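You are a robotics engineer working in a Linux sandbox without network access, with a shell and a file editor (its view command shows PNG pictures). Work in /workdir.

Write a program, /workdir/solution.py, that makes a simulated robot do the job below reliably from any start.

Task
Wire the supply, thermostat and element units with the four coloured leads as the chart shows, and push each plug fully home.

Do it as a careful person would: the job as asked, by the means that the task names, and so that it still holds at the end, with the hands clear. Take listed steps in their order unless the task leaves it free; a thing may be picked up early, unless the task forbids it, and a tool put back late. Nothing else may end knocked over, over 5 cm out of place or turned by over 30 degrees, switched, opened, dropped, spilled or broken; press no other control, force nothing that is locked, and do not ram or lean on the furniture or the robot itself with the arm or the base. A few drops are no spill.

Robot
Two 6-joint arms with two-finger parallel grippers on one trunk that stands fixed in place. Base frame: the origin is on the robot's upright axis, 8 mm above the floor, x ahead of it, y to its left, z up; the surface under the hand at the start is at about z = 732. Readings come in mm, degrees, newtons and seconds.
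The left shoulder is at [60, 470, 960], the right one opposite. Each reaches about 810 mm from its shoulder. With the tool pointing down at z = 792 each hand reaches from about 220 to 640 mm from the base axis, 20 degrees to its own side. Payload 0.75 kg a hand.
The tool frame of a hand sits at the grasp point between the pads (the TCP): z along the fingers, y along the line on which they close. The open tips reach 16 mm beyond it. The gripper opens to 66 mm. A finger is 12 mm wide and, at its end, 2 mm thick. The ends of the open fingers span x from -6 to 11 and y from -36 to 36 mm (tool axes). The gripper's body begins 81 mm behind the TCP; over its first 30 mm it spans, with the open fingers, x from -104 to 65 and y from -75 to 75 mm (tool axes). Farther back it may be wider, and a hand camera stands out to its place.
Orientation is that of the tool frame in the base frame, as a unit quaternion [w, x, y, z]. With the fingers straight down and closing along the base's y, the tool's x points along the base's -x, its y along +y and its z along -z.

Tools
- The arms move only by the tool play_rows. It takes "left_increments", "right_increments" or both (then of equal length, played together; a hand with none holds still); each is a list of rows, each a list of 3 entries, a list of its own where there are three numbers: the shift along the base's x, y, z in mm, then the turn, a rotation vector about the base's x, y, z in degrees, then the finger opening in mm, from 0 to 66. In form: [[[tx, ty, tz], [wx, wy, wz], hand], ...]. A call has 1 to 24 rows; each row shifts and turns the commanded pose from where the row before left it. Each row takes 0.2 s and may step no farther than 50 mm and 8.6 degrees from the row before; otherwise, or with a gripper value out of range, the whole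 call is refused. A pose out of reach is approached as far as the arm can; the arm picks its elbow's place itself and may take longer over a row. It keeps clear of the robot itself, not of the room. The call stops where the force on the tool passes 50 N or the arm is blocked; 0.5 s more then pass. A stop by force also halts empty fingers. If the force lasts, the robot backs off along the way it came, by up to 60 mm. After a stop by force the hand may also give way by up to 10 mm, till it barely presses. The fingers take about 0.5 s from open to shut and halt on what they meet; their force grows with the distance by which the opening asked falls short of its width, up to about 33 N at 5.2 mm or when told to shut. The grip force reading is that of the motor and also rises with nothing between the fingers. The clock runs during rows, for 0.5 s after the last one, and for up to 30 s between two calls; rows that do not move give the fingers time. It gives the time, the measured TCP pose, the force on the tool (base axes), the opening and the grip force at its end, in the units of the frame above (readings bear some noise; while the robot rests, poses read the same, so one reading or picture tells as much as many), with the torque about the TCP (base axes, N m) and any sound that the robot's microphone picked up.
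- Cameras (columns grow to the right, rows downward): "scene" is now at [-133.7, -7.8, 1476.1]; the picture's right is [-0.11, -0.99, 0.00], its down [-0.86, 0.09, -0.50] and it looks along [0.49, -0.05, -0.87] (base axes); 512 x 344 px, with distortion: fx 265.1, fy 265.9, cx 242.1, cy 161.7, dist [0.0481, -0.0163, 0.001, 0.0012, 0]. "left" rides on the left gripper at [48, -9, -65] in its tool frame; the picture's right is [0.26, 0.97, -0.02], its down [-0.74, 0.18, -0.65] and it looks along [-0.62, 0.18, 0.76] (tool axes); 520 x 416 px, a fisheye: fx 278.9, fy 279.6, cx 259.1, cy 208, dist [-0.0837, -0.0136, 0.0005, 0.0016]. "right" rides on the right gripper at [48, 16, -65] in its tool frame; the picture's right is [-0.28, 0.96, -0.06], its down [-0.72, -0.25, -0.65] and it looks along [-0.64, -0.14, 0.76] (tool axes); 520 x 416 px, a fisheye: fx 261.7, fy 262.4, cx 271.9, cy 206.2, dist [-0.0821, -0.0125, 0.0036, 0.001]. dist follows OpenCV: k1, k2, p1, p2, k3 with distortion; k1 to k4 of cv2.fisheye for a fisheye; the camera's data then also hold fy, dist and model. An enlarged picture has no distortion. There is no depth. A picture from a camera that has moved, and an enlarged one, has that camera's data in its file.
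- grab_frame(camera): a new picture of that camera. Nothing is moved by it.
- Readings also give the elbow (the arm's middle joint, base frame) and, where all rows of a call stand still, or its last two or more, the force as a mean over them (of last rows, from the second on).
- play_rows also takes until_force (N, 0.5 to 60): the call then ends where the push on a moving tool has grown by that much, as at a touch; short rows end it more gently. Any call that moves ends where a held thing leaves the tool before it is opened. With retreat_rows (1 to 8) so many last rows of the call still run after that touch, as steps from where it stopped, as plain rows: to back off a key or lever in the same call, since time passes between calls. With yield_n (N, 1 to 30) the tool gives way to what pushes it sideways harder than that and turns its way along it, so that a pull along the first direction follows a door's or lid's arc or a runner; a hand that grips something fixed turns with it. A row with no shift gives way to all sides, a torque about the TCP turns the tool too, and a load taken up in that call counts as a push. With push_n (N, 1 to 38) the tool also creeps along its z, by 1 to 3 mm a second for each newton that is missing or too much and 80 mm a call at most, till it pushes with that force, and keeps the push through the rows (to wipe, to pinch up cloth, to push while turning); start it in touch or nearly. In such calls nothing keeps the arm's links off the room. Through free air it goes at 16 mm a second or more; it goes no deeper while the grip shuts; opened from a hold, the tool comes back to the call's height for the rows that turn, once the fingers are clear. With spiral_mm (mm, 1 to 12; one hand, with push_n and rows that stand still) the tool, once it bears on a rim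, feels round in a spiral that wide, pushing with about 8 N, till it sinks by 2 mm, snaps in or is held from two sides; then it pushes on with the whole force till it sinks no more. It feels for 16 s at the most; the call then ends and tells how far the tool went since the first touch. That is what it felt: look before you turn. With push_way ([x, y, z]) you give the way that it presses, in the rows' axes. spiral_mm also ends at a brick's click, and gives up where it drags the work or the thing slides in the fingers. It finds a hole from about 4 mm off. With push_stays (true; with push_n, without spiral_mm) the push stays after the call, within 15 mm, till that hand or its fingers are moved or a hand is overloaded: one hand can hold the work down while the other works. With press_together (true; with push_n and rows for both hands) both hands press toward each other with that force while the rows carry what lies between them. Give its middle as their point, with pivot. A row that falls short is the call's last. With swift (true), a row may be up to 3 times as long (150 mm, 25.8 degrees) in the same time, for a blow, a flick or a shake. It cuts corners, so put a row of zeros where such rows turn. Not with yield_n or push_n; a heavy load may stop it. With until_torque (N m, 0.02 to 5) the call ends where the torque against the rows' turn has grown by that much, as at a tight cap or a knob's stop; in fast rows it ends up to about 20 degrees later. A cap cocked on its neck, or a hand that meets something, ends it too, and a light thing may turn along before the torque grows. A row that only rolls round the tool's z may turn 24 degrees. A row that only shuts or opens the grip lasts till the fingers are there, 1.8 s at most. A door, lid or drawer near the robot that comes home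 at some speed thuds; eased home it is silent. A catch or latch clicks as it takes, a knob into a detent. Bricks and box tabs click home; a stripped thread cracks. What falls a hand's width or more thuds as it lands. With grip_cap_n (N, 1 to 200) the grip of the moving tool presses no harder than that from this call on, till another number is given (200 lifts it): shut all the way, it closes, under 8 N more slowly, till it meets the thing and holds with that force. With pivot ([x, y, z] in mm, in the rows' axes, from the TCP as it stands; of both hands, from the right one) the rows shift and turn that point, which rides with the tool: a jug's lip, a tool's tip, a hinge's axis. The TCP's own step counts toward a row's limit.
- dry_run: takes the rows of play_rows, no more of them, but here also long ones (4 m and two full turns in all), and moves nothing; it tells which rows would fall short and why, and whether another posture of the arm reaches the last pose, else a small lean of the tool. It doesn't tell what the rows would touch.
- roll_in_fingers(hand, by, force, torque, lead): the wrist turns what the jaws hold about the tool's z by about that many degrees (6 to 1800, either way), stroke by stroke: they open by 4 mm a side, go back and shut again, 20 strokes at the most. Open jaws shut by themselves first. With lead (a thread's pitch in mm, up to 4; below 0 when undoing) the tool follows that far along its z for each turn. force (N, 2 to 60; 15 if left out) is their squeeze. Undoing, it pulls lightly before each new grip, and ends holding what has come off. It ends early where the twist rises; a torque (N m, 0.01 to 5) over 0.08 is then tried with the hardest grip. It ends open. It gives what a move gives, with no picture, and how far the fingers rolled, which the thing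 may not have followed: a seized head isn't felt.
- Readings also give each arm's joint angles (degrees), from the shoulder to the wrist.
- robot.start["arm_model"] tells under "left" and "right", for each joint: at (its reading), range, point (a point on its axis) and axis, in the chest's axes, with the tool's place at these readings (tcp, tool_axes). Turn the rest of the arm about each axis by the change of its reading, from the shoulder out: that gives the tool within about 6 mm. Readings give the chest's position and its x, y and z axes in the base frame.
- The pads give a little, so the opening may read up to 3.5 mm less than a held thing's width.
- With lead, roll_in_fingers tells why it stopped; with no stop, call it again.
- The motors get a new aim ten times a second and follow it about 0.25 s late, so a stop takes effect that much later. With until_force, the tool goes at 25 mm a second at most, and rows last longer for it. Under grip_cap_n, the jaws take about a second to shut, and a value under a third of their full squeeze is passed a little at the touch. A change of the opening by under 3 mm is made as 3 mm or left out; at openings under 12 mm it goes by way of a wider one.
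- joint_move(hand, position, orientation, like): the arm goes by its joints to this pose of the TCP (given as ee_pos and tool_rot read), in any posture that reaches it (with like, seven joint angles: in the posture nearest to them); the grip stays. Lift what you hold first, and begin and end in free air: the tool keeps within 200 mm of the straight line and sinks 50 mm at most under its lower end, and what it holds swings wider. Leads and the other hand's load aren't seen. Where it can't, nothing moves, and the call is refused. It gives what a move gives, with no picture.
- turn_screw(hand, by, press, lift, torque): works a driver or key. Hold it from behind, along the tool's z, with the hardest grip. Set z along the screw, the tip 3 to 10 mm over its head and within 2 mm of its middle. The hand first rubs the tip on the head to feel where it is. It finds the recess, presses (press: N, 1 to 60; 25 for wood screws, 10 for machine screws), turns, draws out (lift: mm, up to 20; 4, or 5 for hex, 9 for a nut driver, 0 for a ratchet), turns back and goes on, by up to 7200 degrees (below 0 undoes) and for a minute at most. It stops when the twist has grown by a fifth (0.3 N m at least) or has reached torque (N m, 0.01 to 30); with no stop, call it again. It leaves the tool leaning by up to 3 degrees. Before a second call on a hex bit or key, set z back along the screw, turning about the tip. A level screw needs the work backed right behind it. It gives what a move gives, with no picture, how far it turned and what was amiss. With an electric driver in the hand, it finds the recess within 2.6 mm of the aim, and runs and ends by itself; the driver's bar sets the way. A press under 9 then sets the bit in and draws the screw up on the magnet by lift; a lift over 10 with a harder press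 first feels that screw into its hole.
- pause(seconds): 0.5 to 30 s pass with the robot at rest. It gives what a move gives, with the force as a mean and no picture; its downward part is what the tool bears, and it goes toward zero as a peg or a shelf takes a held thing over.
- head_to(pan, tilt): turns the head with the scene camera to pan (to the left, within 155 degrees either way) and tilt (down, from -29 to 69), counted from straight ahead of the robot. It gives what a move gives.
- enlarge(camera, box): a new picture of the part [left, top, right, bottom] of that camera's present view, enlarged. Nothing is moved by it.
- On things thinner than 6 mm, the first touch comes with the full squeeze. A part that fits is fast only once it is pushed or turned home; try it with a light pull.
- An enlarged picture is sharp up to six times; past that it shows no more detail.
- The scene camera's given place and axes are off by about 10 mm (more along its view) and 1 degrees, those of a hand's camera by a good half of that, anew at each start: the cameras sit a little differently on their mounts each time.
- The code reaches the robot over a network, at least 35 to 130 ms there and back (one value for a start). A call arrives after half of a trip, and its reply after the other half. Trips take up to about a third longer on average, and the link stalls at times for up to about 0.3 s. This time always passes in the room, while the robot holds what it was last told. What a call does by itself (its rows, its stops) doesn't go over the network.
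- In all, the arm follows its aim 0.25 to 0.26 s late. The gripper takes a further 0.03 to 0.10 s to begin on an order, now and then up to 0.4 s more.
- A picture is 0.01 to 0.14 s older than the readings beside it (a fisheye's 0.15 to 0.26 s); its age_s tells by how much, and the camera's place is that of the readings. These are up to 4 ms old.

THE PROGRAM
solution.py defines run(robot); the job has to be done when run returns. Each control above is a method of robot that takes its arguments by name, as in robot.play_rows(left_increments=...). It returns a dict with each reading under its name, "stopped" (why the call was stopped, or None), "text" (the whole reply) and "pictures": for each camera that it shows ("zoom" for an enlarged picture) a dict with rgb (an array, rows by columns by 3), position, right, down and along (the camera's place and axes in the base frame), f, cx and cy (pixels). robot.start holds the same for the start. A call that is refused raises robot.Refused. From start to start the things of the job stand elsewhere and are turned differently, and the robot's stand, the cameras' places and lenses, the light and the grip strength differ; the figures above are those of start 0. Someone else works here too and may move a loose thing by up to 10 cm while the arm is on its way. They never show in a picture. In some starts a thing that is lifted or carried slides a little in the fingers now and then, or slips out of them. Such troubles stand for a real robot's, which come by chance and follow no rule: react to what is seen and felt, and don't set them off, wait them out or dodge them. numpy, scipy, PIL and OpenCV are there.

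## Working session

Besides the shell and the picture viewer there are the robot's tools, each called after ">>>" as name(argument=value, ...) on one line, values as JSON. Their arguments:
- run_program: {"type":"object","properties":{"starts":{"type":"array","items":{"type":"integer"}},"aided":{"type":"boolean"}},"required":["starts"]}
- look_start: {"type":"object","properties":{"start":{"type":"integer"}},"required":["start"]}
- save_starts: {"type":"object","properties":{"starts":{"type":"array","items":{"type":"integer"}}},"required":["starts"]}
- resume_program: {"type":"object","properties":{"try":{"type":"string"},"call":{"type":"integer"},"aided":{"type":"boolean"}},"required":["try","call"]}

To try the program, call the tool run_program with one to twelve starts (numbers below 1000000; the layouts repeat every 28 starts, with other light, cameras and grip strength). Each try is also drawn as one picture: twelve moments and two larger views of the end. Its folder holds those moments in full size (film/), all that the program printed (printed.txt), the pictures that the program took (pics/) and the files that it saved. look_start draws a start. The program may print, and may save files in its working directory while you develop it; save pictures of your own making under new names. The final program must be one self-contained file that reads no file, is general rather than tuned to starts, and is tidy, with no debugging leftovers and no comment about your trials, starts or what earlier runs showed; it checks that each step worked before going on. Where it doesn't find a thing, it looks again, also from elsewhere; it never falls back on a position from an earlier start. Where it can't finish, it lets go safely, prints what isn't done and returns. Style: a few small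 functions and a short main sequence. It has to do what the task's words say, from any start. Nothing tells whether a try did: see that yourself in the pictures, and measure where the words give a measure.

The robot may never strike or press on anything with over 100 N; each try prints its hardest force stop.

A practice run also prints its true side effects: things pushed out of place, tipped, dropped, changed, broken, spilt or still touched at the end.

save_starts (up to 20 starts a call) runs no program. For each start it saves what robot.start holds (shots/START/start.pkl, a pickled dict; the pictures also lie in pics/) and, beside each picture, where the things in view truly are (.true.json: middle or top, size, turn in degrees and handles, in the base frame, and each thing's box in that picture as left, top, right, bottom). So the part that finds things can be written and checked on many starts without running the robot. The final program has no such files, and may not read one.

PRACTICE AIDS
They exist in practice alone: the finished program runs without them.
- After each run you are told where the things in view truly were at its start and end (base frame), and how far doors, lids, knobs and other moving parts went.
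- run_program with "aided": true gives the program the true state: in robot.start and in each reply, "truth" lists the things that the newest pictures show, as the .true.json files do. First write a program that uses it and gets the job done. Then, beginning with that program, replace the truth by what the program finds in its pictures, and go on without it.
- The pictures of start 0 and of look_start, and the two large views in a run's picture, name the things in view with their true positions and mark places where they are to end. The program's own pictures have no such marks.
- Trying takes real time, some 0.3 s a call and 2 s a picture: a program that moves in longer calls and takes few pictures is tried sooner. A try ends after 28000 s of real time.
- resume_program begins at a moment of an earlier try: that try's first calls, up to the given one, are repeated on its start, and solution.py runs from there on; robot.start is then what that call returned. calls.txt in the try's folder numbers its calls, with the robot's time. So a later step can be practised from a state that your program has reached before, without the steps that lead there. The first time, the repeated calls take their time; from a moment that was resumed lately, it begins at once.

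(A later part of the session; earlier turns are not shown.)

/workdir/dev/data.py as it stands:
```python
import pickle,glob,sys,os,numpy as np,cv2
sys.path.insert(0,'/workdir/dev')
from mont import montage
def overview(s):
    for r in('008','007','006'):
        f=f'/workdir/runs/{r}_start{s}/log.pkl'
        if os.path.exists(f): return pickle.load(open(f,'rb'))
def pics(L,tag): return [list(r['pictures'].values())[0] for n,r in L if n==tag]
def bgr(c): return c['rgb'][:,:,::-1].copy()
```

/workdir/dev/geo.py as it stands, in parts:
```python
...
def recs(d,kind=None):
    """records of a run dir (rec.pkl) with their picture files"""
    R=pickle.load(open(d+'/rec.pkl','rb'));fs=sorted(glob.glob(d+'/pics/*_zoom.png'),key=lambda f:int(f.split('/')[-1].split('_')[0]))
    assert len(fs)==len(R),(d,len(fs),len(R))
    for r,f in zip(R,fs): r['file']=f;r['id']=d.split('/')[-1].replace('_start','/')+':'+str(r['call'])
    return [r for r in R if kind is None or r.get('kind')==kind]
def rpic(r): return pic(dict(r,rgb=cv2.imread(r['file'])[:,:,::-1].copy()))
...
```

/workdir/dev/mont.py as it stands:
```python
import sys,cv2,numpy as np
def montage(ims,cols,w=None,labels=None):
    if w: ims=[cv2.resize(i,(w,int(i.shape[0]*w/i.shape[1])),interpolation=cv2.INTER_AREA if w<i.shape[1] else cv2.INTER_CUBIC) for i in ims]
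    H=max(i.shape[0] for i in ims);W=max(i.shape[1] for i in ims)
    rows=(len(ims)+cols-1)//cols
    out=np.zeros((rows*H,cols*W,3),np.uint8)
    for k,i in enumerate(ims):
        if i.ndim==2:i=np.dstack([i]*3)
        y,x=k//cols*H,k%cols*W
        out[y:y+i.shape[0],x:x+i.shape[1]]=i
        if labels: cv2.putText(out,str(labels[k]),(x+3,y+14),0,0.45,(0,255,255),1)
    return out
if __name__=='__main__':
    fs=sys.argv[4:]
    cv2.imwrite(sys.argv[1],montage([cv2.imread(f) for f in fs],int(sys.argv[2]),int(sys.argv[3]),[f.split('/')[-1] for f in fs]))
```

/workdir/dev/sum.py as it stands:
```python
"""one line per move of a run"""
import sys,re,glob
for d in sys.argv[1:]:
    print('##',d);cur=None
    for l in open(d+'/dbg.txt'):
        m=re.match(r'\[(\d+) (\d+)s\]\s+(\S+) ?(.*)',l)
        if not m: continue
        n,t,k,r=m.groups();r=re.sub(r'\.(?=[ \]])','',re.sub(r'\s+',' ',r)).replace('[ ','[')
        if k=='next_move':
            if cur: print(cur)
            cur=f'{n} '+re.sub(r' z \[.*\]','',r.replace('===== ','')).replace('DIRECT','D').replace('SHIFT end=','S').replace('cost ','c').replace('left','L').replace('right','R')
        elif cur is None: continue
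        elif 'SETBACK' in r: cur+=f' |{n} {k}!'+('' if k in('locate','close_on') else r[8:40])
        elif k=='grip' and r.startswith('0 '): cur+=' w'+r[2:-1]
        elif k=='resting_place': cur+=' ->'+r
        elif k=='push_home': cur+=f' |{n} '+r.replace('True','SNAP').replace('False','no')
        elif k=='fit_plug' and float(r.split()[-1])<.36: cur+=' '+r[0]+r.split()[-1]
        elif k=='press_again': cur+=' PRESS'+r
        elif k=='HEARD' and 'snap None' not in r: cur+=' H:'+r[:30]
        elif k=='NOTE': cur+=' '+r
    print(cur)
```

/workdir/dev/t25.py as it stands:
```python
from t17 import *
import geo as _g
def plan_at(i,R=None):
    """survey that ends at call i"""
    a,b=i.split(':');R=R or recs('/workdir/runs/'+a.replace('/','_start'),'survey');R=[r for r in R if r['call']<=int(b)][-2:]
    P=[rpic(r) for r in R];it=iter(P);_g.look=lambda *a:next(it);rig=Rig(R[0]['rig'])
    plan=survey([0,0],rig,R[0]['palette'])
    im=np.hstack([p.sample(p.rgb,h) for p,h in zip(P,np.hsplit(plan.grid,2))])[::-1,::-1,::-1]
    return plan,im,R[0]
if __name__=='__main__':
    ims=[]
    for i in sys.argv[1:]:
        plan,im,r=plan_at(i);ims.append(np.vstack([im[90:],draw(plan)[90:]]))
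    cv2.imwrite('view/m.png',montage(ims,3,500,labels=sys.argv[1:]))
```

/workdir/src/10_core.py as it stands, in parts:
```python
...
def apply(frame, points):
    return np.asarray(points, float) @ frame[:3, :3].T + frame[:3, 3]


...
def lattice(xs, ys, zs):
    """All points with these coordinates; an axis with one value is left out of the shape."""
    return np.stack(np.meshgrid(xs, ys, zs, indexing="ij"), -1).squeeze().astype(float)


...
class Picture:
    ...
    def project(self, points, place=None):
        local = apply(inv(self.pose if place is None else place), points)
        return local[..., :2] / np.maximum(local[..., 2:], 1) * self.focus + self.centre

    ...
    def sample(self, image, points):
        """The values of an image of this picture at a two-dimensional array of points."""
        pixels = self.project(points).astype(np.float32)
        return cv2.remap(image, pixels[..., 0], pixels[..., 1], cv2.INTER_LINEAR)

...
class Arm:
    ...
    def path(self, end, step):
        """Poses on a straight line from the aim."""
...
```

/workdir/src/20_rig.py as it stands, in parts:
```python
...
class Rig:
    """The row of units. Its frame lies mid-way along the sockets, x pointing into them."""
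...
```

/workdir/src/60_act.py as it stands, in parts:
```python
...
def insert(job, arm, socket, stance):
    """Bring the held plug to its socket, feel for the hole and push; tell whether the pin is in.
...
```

>>> run_program(starts=[35,30,38,41])

```text
start 35: the program ran to its end; ended at 507 s after 489 calls; force stops 0; side effects: none; picture: runs/039_start35/film.png
truly, at the start (base frame, mm): blue lead middle [219.0, 18.0, 746.0]; blue plug middle [235.0, 249.0, 750.0], turned -74.0 degrees; blue plug middle [234.0, -223.0, 750.0], turned -30.0 degrees; red lead middle [288.0, 54.0, 747.0]; red plug middle [246.0, 211.0, 750.0], turned -111.0 degrees; red plug middle [286.0, -110.0, 750.0], turned -98.0 degrees; green lead middle [394.0, -36.0, 746.0]; green plug middle [292.0, 161.0, 750.0], turned -93.0 degrees; green plug middle [391.0, -277.0, 750.0], turned -163.0 degrees; brown lead middle [446.0, -20.0, 746.0]; brown plug middle [448.0, 169.0, 750.0], turned -136.0 degrees; brown plug middle [419.0, -206.0, 750.0], turned -69.0 degrees
truly, at the end (base frame, mm): blue lead middle [384.0, -7.0, 763.0]; blue plug middle [485.0, 160.0, 786.0], turned 72.0 degrees; blue plug middle [479.0, -170.0, 786.0], turned -150.0 degrees; red lead middle [390.0, -74.0, 773.0]; red plug middle [481.0, -29.0, 786.0], turned 79.0 degrees; red plug middle [480.0, -128.0, 786.0], turned 143.0 degrees; green lead middle [385.0, -47.0, 762.0]; green plug middle [484.0, 117.0, 786.0], turned 114.0 degrees; green plug middle [478.0, -213.0, 786.0], turned -176.0 degrees; brown lead middle [392.0, 118.0, 764.0]; brown plug middle [485.0, 202.0, 786.0], turned 54.0 degrees; brown plug middle [482.0, 18.0, 786.0], turned -159.0 degrees
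All eight plugs are home.

start 30: the program ran to its end; ended at 605 s after 592 calls; force stops 0; side effects: none; picture: runs/039_start30/film.png
truly, at the start (base frame, mm): blue lead middle [241.0, 7.0, 737.0]; blue plug middle [291.0, 228.0, 741.0], turned -62.0 degrees; blue plug middle [240.0, -239.0, 741.0], turned 157.0 degrees; red lead middle [291.0, 30.0, 737.0]; red plug middle [314.0, 194.0, 741.0], turned 14.0 degrees; red plug middle [286.0, -133.0, 741.0], turned -132.0 degrees; green lead middle [351.0, 60.0, 737.0]; green plug middle [421.0, 295.0, 741.0], turned 80.0 degrees; green plug middle [297.0, -175.0, 741.0], turned -57.0 degrees; brown lead middle [408.0, -90.0, 737.0]; brown plug middle [474.0, 85.0, 741.0], turned -141.0 degrees; brown plug middle [398.0, -280.0, 741.0], turned 4.0 degrees; wiring chart middle [739.0, -68.0, 875.0], turned -97.0 degrees
truly, at the end (base frame, mm): blue lead middle [388.0, -20.0, 758.0]; blue plug middle [491.0, 145.0, 778.0], turned -90.0 degrees; blue plug middle [482.0, -185.0, 779.0], turned -4.0 degrees; red lead middle [393.0, -84.0, 765.0]; red plug middle [486.0, -45.0, 778.0], turned -47.0 degrees; red plug middle [483.0, -141.0, 778.0], turned 116.0 degrees; green lead middle [391.0, -68.0, 752.0]; green plug middle [489.0, 100.0, 778.0], turned 62.0 degrees; green plug middle [481.0, -230.0, 778.0], turned -163.0 degrees; brown lead middle [394.0, 90.0, 760.0]; brown plug middle [492.0, 189.0, 778.0], turned -109.0 degrees; brown plug middle [487.0, 4.0, 778.0], turned -88.0 degrees
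All eight plugs are home.

start 38: the program ran to its end; ended at 491 s after 465 calls; force stops 0; side effects: none; picture: runs/039_start38/film.png
truly, at the start (base frame, mm): blue lead middle [253.0, 126.0, 741.0]; blue plug middle [305.0, 323.0, 745.0], turned -73.0 degrees; blue plug middle [270.0, -103.0, 745.0], turned -58.0 degrees; red lead middle [332.0, 102.0, 742.0]; red plug middle [383.0, 256.0, 745.0], turned -92.0 degrees; red plug middle [326.0, -60.0, 745.0], turned 38.0 degrees; green lead middle [409.0, 93.0, 744.0]; green plug middle [223.0, 223.0, 748.0], turned 108.0 degrees; green plug middle [504.0, -121.0, 745.0], turned -180.0 degrees; brown lead middle [458.0, 4.0, 741.0]; brown plug middle [398.0, 182.0, 745.0], turned -73.0 degrees; brown plug middle [405.0, -160.0, 745.0], turned -82.0 degrees
truly, at the end (base frame, mm): blue lead middle [410.0, 75.0, 760.0]; blue plug middle [507.0, 241.0, 783.0], turned -48.0 degrees; blue plug middle [505.0, -89.0, 783.0], turned -91.0 degrees; red lead middle [414.0, 10.0, 769.0]; red plug middle [506.0, 51.0, 783.0], turned -49.0 degrees; red plug middle [505.0, -44.0, 783.0], turned 124.0 degrees; green lead middle [495.0, 113.0, 751.0]; green plug middle [507.0, 196.0, 783.0], turned -57.0 degrees; green plug middle [500.0, -116.0, 745.0], turned -8.0 degrees; brown lead middle [411.0, 193.0, 759.0]; brown plug middle [508.0, 286.0, 783.0], turned -74.0 degrees; brown plug middle [506.0, 101.0, 783.0], turned 134.0 degrees
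Not plugged home: element E.

start 41: the program ran to its end; ended at 597 s after 542 calls; force stops 0; side effects: none; picture: runs/039_start41/film.png
truly, at the start (base frame, mm): blue lead middle [296.0, -6.0, 746.0]; blue plug middle [232.0, 198.0, 750.0], turned -83.0 degrees; blue plug middle [235.0, -232.0, 750.0], turned -125.0 degrees; red lead middle [461.0, 34.0, 749.0]; red plug middle [504.0, 189.0, 750.0], turned 172.0 degrees; red plug middle [396.0, -92.0, 751.0], turned -46.0 degrees; green lead middle [364.0, 52.0, 746.0]; green plug middle [358.0, 297.0, 750.0], turned -21.0 degrees; green plug middle [369.0, -193.0, 750.0], turned -87.0 degrees; brown lead middle [478.0, -51.0, 747.0]; brown plug middle [399.0, 122.0, 750.0], turned -101.0 degrees; brown plug middle [481.0, -235.0, 750.0], turned -36.0 degrees
truly, at the end (base frame, mm): blue lead middle [411.0, -2.0, 764.0]; blue plug middle [506.0, 167.0, 785.0], turned -93.0 degrees; blue plug middle [511.0, -163.0, 785.0], turned 134.0 degrees; red lead middle [432.0, -79.0, 766.0]; red plug middle [509.0, -22.0, 785.0], turned 89.0 degrees; red plug middle [510.0, -121.0, 785.0], turned 91.0 degrees; green lead middle [413.0, -43.0, 762.0]; green plug middle [506.0, 124.0, 785.0], turned -174.0 degrees; green plug middle [512.0, -206.0, 785.0], turned 139.0 degrees; brown lead middle [411.0, 117.0, 763.0]; brown plug middle [505.0, 209.0, 785.0], turned 18.0 degrees; brown plug middle [508.0, 25.0, 785.0], turned 170.0 degrees
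All eight plugs are home.
```

```bash
cd /workdir; python3 dev/sum.py runs/039_start*; grep HANDS runs/039_start*/dbg.txt | sed 's/array//g; s/  */ /g' | cut -c6-200; grep next_move runs/039_start38/dbg.txt | tail -3; python3 dev/t25.py $(grep next_move runs/039_start38/dbg.txt | sed 's/^\[\([0-9]*\).*/039\/38:\1/' | sed -n '1p;4p;' ) $(grep next_move runs/039_start38/dbg.txt | sed 's/^\[\([0-9]*\).*/039\/38:\1/' | tail -2)
```

```text
## runs/039_start30
87 green 7 R D [300 -168 743 -110] c449 w12.5 |124 SNAP [0.04 0.38 -0.61]
132 green 2 L D [396 156 743 75] c0 w12.8 |166 SNAP [0.93 -0.44 -0.09]
175 brown 0 L S62 [451 16 743 44] c531 w2.4 ->[363 90 743 28]
198 brown 0 L D [408 125 743 15] c442 w12.5 |231 SNAP [0.41 -0.12 -0.26]
240 brown 3 L D [382 -125 743 -75] c56 w12.8 |272 SNAP [0.49 0.33 0.01]
282 red 5 R D [284 -127 743 -75] c601 w12.5 |310 no [-13.6 0.06 -0.05] |332 SNAP [0.24 0.19 0.06]
342 red 4 R D [316 95 743 100] c0 w12.5 |379 SNAP [-0.07 -0.23 0.01]
389 blue 1 L D [285 220 743 25] c664 w14.1 w13.6 l0.35 |425 no [-16.64 -0.96 -0.04] l0.35 |439 no [-15.9 -2.15 -1.62] l0.33 |453 no [-14.47 -1.01 1.37] l0.32 |477 SNAP [2.05 0.74 -0.72]
487 blue 6 R S86 [245 -142 743 -101] c225 w0.0 ->[292 -77 743 -110]
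511 blue 6 L S110 [251 -118 743 -112] c264 w2.2 ->[353 -39 743 -122]
534 blue 6 R D [306 -146 743 -60] c0 w12.5 |561 no [-15.3 0.64 -1.03] |584 SNAP [0.29 0.12 -0.01]
## runs/039_start35
87 brown 0 L D [455 162 748 100] c401 w12.0 |123 SNAP [1 -0.58 -1.2 ]
131 brown 3 L D [439 -77 748 -55] c7 w12.0 |158 no [-14.88 -0.93 -0.31] |172 no [-15.48 -1.02 -0.97] |193 SNAP [-0.64 -0.41 0.4 ]
202 green 7 R D [402 -267 748 -95] c478 w12.0 |236 SNAP [0.32 1.04 -0.46]
246 green 2 L D [306 170 748 110] c16 w12.0 |282 SNAP [0.81 0.18 0.14]
292 red 5 R D [295 -99 748 -90] c602 w12.0 |328 SNAP [2.94 0.4 -0.41]
338 red 4 R D [289 91 748 110] c0 w12.0 |375 SNAP [-0.11 0.77 0.78]
385 blue 6 R D [243 -214 748 -100] c655 w12.0 |412 no [-14.28 0.29 -0.88] |434 SNAP [0.06 -0.49 -0.68]
444 blue 1 L D [241 199 748 95] c39 w12.0 |481 SNAP [1.08 -0.17 -1.01]
## runs/039_start38
87 brown 0 L D [403 175 748 125] c488 w13.9 w14.2 |122 no [-15.18 -0.34 -1.34] |136 no [-14.72 -0.2 -1.12] |160 SNAP [1.06 -0.15 0.43]
168 brown 3 L D [424 -12 748 -80] c0 w13.0 |205 SNAP [0.66 -0.09 0.14]
214 green 2 L D [238 229 748 175] c499 w12.8 |253 SNAP [0.86 0.01 0.42]
262 red 5 R D [323 -51 748 -80] c533 w12.8 |300 SNAP [0.11 0.01 -0.27]
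310 red 4 L D [358 193 748 105] c48 w12.8 |348 SNAP [0.53 -0.13 0.22]
358 blue 1 L D [302 322 748 30] c633 w12.8 |394 SNAP [-0.06 -0.08 -0.62]
404 blue 6 R D [271 -94 748 -100] c16 w13.7 w13.3 |449 SNAP [0.26 -0.61 -0.83]
459 NONE
465 NONE
## runs/039_start41
93 red 5 R S0 [398 -92 749 -145] c509 w11.9 ->[410 -165 749 -90]
113 red 5 R D [411 -172 749 -100] c413 w11.9 |149 SNAP [1.93 -0.25 -0.38]
157 red 4 R D [456 90 749 65] c24 w12.2 |195 SNAP [1.27 0.53 -0.02]
204 brown 0 L D [383 90 749 100] c339 w11.9 |242 SNAP [1.36 -0.26 -1.11]
252 brown 3 L D [427 -97 749 -70] c8 w11.9 |279 no [-12.67 -0.97 0.13] |302 SNAP [1.09 0.22 0.54]
312 green 7 R D [363 -190 749 -85] c532 w11.9 |346 SNAP [1.87 -0.25 -0.13]
356 green 2 L D [362 192 749 85] c0 w11.9 |383 no [-14.08 -1.54 -1.62] |406 SNAP [0.98 0.09 -0.39]
416 blue 6 R D [232 -226 749 -100] c658 w12.2 |451 SNAP [0.64 0.11 -0.45]
461 blue 1 L D [234 190 749 115] c30 w13.9 w13.3 |497 no [-16.2 0.18 -1.05] |511 no [-15.01 0.13 -0.6 ] |534 SNAP [0.37 0.3 2.01]
039_start30/dbg.txt:[85 80s] HANDS red [([312., 184., 743., 75.]), ([ 284., -127., 743., -75.])] | [([310., 185., 743., 80.]), ([ 285., -125., 743., -75.])]
039_start30/dbg.txt:[85 80s] HANDS brown [([473., 74., 743., 80.]), ([ 397., -273., 743., -80.])] | [([473., 74., 743., 80.]), ([ 397., -272., 743., -80.])]
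039_start30/dbg.txt:[85 80s] HANDS green [([418., 285., 743., 70.]), ([ 300., -168., 743., -110.])] | [([418., 287., 743., 70.]), ([ 300., -168., 743., -110.])]
039_start30/dbg.txt:[85 80s] HANDS blue [([ 238., -232., 743., -90.]), ([285., 220., 743., 25.])] | [([283., 221., 743., 30.]), ([ 237., -232., 743., -95.])]
039_start35/dbg.txt:[85 81s] HANDS red [([256., 204., 748., 110.]), ([295., -99., 748., -90.])] | [([295., -99., 748., -90.]), ([255., 206., 748., 110.])]
039_start35/dbg.txt:[85 81s] HANDS brown [([456., 163., 748., 100.]), ([ 428., -195., 748., -95.])] | [([ 430., -192., 748., -90.]), ([456., 164., 748., 95.])]
039_start35/dbg.txt:[85 81s] HANDS green [([ 402., -266., 748., -95.]), ([307., 159., 748., 150.])] | [([ 399., -265., 748., -100.]), ([305., 157., 748., 155.])]
039_start35/dbg.txt:[85 81s] HANDS blue [([ 243., -214., 748., -100.]), ([237., 247., 748., 50.])] | [([235., 243., 748., 50.]), ([ 242., -210., 748., -100.])]
039_start38/dbg.txt:[85 81s] HANDS red [([323., -51., 748., -80.]), ([383., 250., 748., 75.])] | [([379., 246., 748., 80.]), ([322., -52., 748., -85.])]
039_start38/dbg.txt:[85 81s] HANDS brown [([403., 175., 748., 125.]), ([ 410., -154., 748., -145.])] | [([404., 174., 748., 120.]), ([ 412., -155., 748., -140.])]
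039_start38/dbg.txt:[85 81s] HANDS green [([ 499., -113., 748., -90.]), ([ 234., 230., 748., -175.])] | [([ 234., 227., 748., -175.]), ([ 500., -111., 748., -90.])]
039_start38/dbg.txt:[85 81s] HANDS blue [([ 271., -92., 748., -105.]), ([300., 321., 748., 30.])] | [([298., 317., 748., 30.]), ([ 270., -94., 748., -110.])]
039_start41/dbg.txt:[91 90s] HANDS red [([ 398., -92., 749., -145.]), ([497., 173., 749., 90.])] | [([ 397., -90., 749., -140.]), ([496., 174., 749., 90.])]
039_start41/dbg.txt:[91 90s] HANDS brown [([ 478., -232., 749., -110.]), ([403., 111., 749., 130.])] | [([ 477., -232., 749., -110.]), ([402., 114., 749., 125.])]
039_start41/dbg.txt:[91 90s] HANDS green [([358., 287., 749., 90.]), ([ 363., -190., 749., -85.])] | [([357., 286., 749., 90.]), ([ 360., -187., 749., -90.])]
039_start41/dbg.txt:[91 90s] HANDS blue [([236., 189., 749., 135.]), ([ 232., -226., 749., -100.])] | [([234., 188., 749., 140.]), ([ 228., -225., 749., -105.])]
[404 422s] next_move ===== blue 6 right DIRECT [ 271.  -94.  748. -100.] z [ 0.45 -0.12 -0.88] cost 16
[459 481s] next_move ===== NONE
[465 491s] next_move ===== NONE
```

View /workdir/view/m.png

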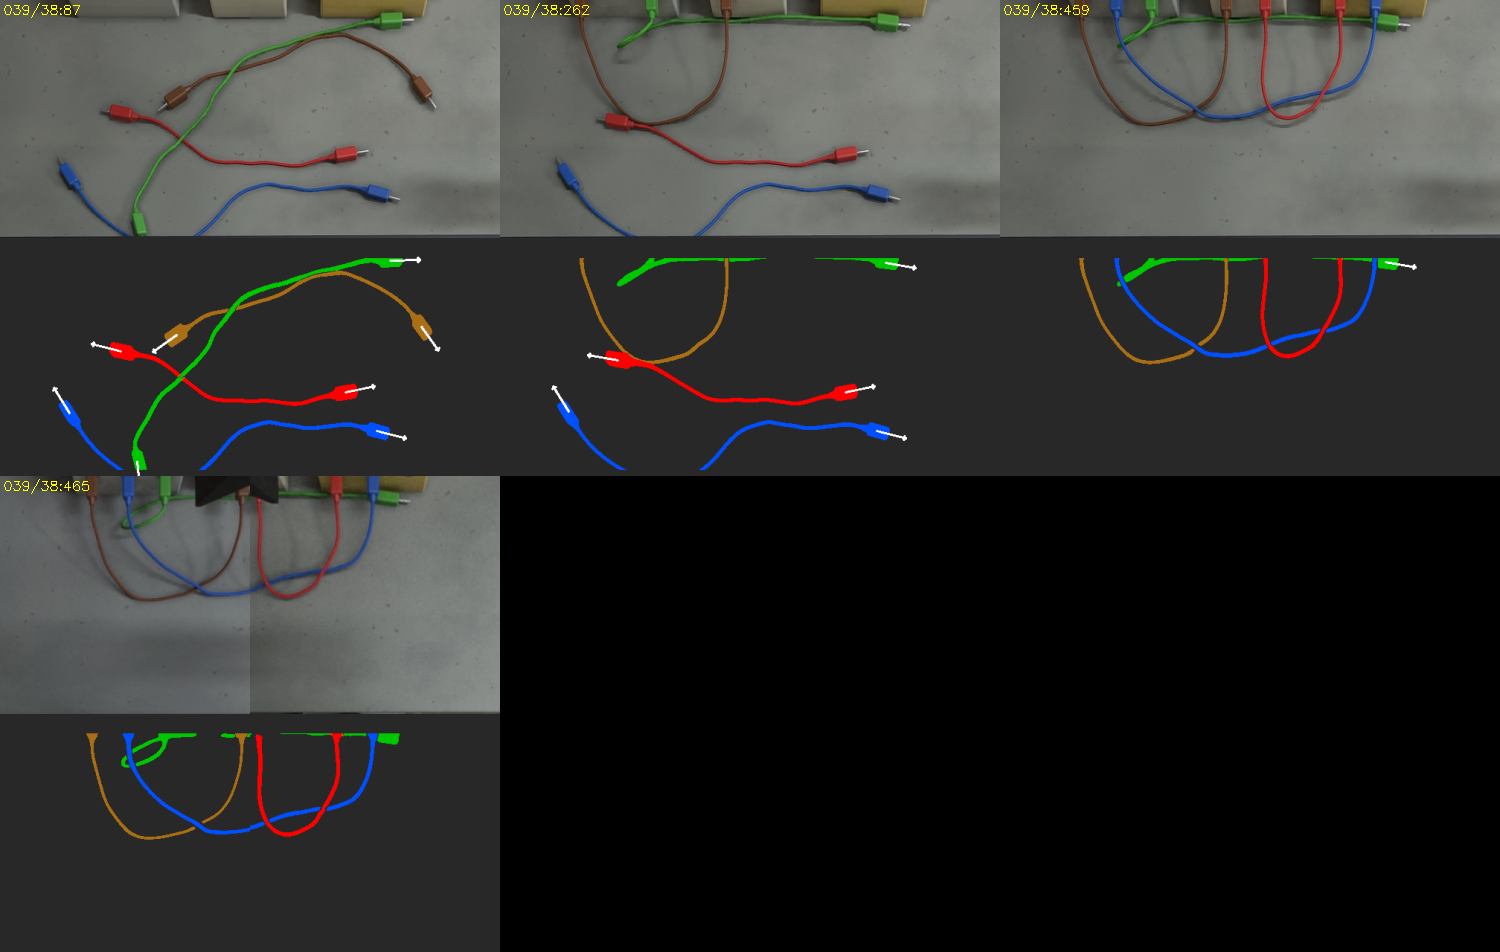

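```bash
cd /workdir && grep calibrate runs/039_start38/dbg.txt; cat dev/t18.py; cat dev/t17.py; python3 - <<'E'
import sys;sys.path.insert(0,'dev')
from geo import *
R=recs('runs/039_start38')
ims=[]
for r in R:
    if r['call'] in (456,457,458,459,455,454):
        p=rpic(r);rig=Rig(r['rig']);im=p.rgb[:,:,::-1].copy()
        for z in (-44,54):
            q=p.project(apply(rig.frame,lattice(0,(-238,238),z))).astype(int);cv2.line(im,tuple(q[0]),tuple(q[1]),(0,255,255),1)
        ims.append(im);print(r['call'],r['kind'])
cv2.imwrite('view/m.png',montage(ims,3,500))
E
```

```text
[74 72s] calibrate [513.    75.45 784.56  -0.82 165.07   0.99] [ 7.1  -1.18  2.95  0.31  0.62  0.53] [  0.09  -0.02  -0.23  -0.34   0.13   2.71  -0.69   3.55 -11.3    0.06   0.06   0.3 ] [-0.47 -0.21  0.15  0.75  0.72 -2.59  1.63  3.7   4.92  0.2   0.44  0.06] [ 49.5  -10.61 -68.32] [ 51.85  11.14 -61.45]
"""offline planner on the 28 layouts"""
from t36 import *
def arm(n):
    a=Arm.__new__(Arm);a.name=n;a.side=1 if n=='left' else -1;a.shoulder=np.array([60,470*a.side,960.]);a.errors=np.zeros(12);a.mount=shift(50,-12*a.side,-65);return a
def mkjob(rig,plan,filled=()):
    job=Job.__new__(Job);job.rig=rig;job.arms=[arm('left'),arm('right')];job.palette=plan.palette
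    job.wiring=WIRING;job.filled=set(filled);job.tried=[];return job
def show(job,plan):
    out=[];im=draw(plan)[::-1,::-1].copy();px=lambda p:tuple(int(v) for v in apply(inv(plan.frame),p)[1::-1].round())
    ms=[m for c in job.palette for m in lead_moves(job,plan,c)]
    for so in set(range(8))-job.filled:
        m=min([m for m in ms if m.end.socket==so],key=lambda m:m.cost,default=None)
        if m is None: out.append((9999,f'{so}:NONE'));continue
        r=''
        if not m.direct:
            R=resting_place(job,plan,m);r='!' if R is m.spot else ''
            cv2.arrowedLine(im,px(m.spot[:3,3]),px(R[:3,3]),(0,255,255),2);cv2.line(im,px(R[:3,3]),px(apply(R,(m.gap+25,0,0))),(255,0,255),2)
        out.append((m.cost,f"{so}:{m.arm.name[0]}{'' if m.direct else 'S%d/'%m.gap}{m.cost:.0f}{r}"))
    return [o[1] for o in sorted(out)],im[::-1,::-1].copy()
if __name__=='__main__':
    ims=[]
    for s,(rig,plan) in enumerate(layouts()):
        t=time.time();job=mkjob(rig,plan);out,im=show(job,plan);ims.append(im)
        print(s,*out,round(time.time()-t,1),*['noview' for a in job.arms if not a.reaches(rig.frame@shift(-215,185*a.side,330)@hand_pose(0,4))])
    cv2.imwrite('view/m.png',montage(ims,5,300,labels=range(28)))
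from geo import *
from data import *
import geo as _g,time
class H:
    errors=None
    def joints(s):pass
    def corrected(s,r,j,e):return r
COL=dict(red=(0,0,255),brown=(20,110,170),green=(0,200,0),blue=(255,80,0))
def draw(plan):
    im=np.full(plan.grid.shape[:2]+(3,),40,np.uint8)
    for c,m in plan.masks.items(): im[m>0]=COL[c]
    px=lambda p:tuple(int(v) for v in apply(inv(plan.frame),p)[1::-1].round())
    for c in plan.masks:
        for F in plan.plugs(c): cv2.arrowedLine(im,px(F[:3,3]),px(apply(F,(40,0,0))),(255,255,255),2)
    return im[::-1,::-1].copy()
if __name__=='__main__':
  RG=pickle.load(open('dev/rigs.pkl','rb'));ims=[]
  for s in range(28):
    L=overview(s);rig=Rig(RG[s]);T=L[0][1]['truth']
    _g.look=lambda h,pts:Picture(pics(L,'chart')[0],H())
    try: ch=''.join(c[:2] for c in read_chart(None,rig))
    except Setback: ch='FAIL'
    _g.look=lambda h,pts:Picture(pics(L,'half')[int(pts[...,1].mean()<rig.values[1])],H())
    t=time.time();plan,hues=survey(None,rig);E=[]
    for c in hues:
        for F in plan.plugs(c): E.append(min([apply(F,(8,0,0))-t_['centre'] for t_ in T if t_['name']==c+' plug'],key=norm,default=np.zeros(3))[:2])
    E=np.array(E);print(s,ch,np.round(list(hues.values())),len(E),norm(E-np.median(E,0),axis=1).round(),round(time.time()-t,2))
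    ims.append(draw(plan))
  cv2.imwrite('view/m.png',montage(ims,5,300,labels=range(28)))
455 check_sockets
456 check_sockets
457 check_sockets
458 survey
459 survey
```

View /workdir/view/m.png

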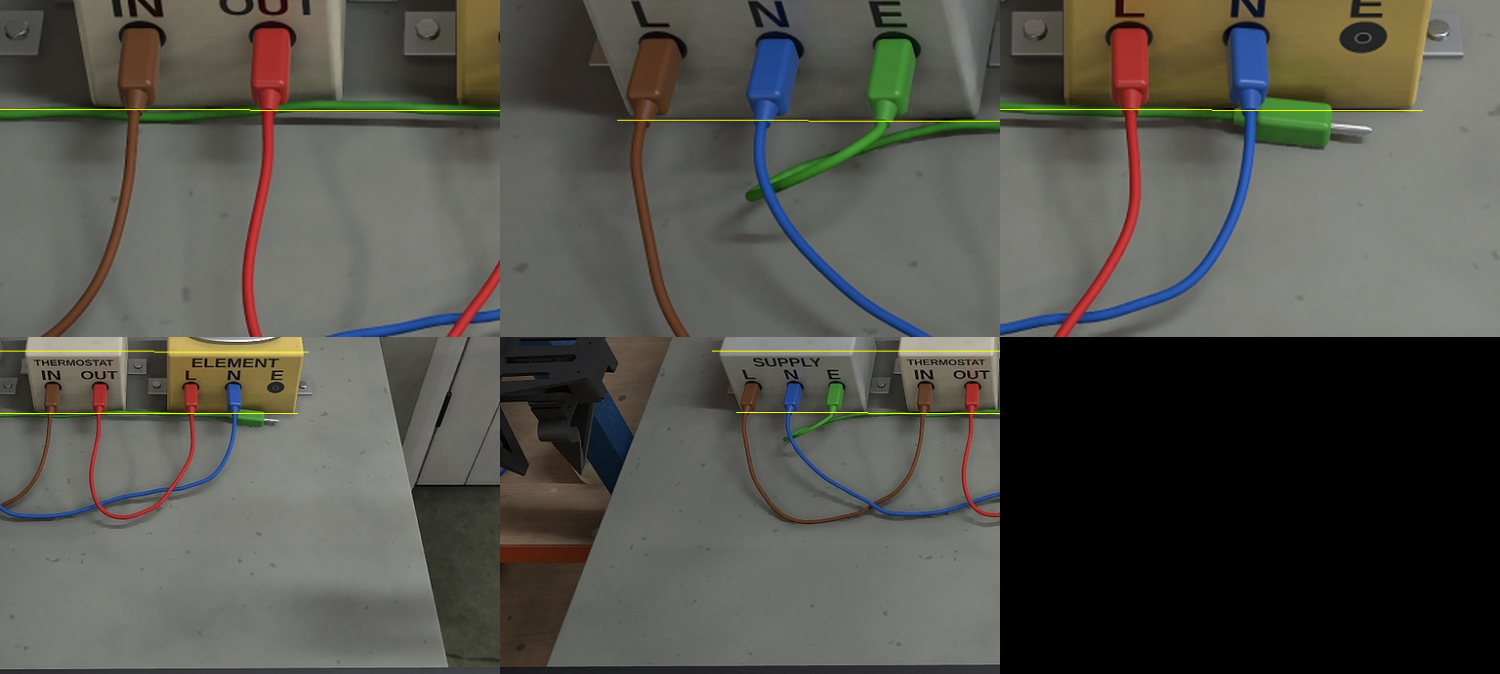

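```bash
cd /workdir && python3 - <<'E'
import sys;sys.path.insert(0,'dev')
from geo import *
ims=[]
for d in ('runs/039_start38','runs/039_start35','runs/037_start30'):
    R=recs(d);rig=Rig([r for r in R if 'rig' in r][0]['rig'])
    S=[r for r in R if r.get('kind')=='survey'][:2]
    g=apply(rig.frame,lattice(2,np.arange(-250,250,1/3),np.arange(-50,60,1/3)))
    im=np.vstack([rpic(r).sample(rpic(r).rgb,h) for r,h in zip(S,np.vsplit(g,2))]).transpose(1,0,2)[::-1,::-1,::-1].copy()
    for y in range(-240,241,10):
        x=int((250-y)*3);cv2.line(im,(x,300),(x,330 if y%50==0 else 312),(0,255,255),1)
    print(rig.scale);ims.append(im)
cv2.imwrite('view/m.png',np.vstack(ims))
E
```

```text
0.9943653165685202
0.9473075215519745
0.9865191989819388
```

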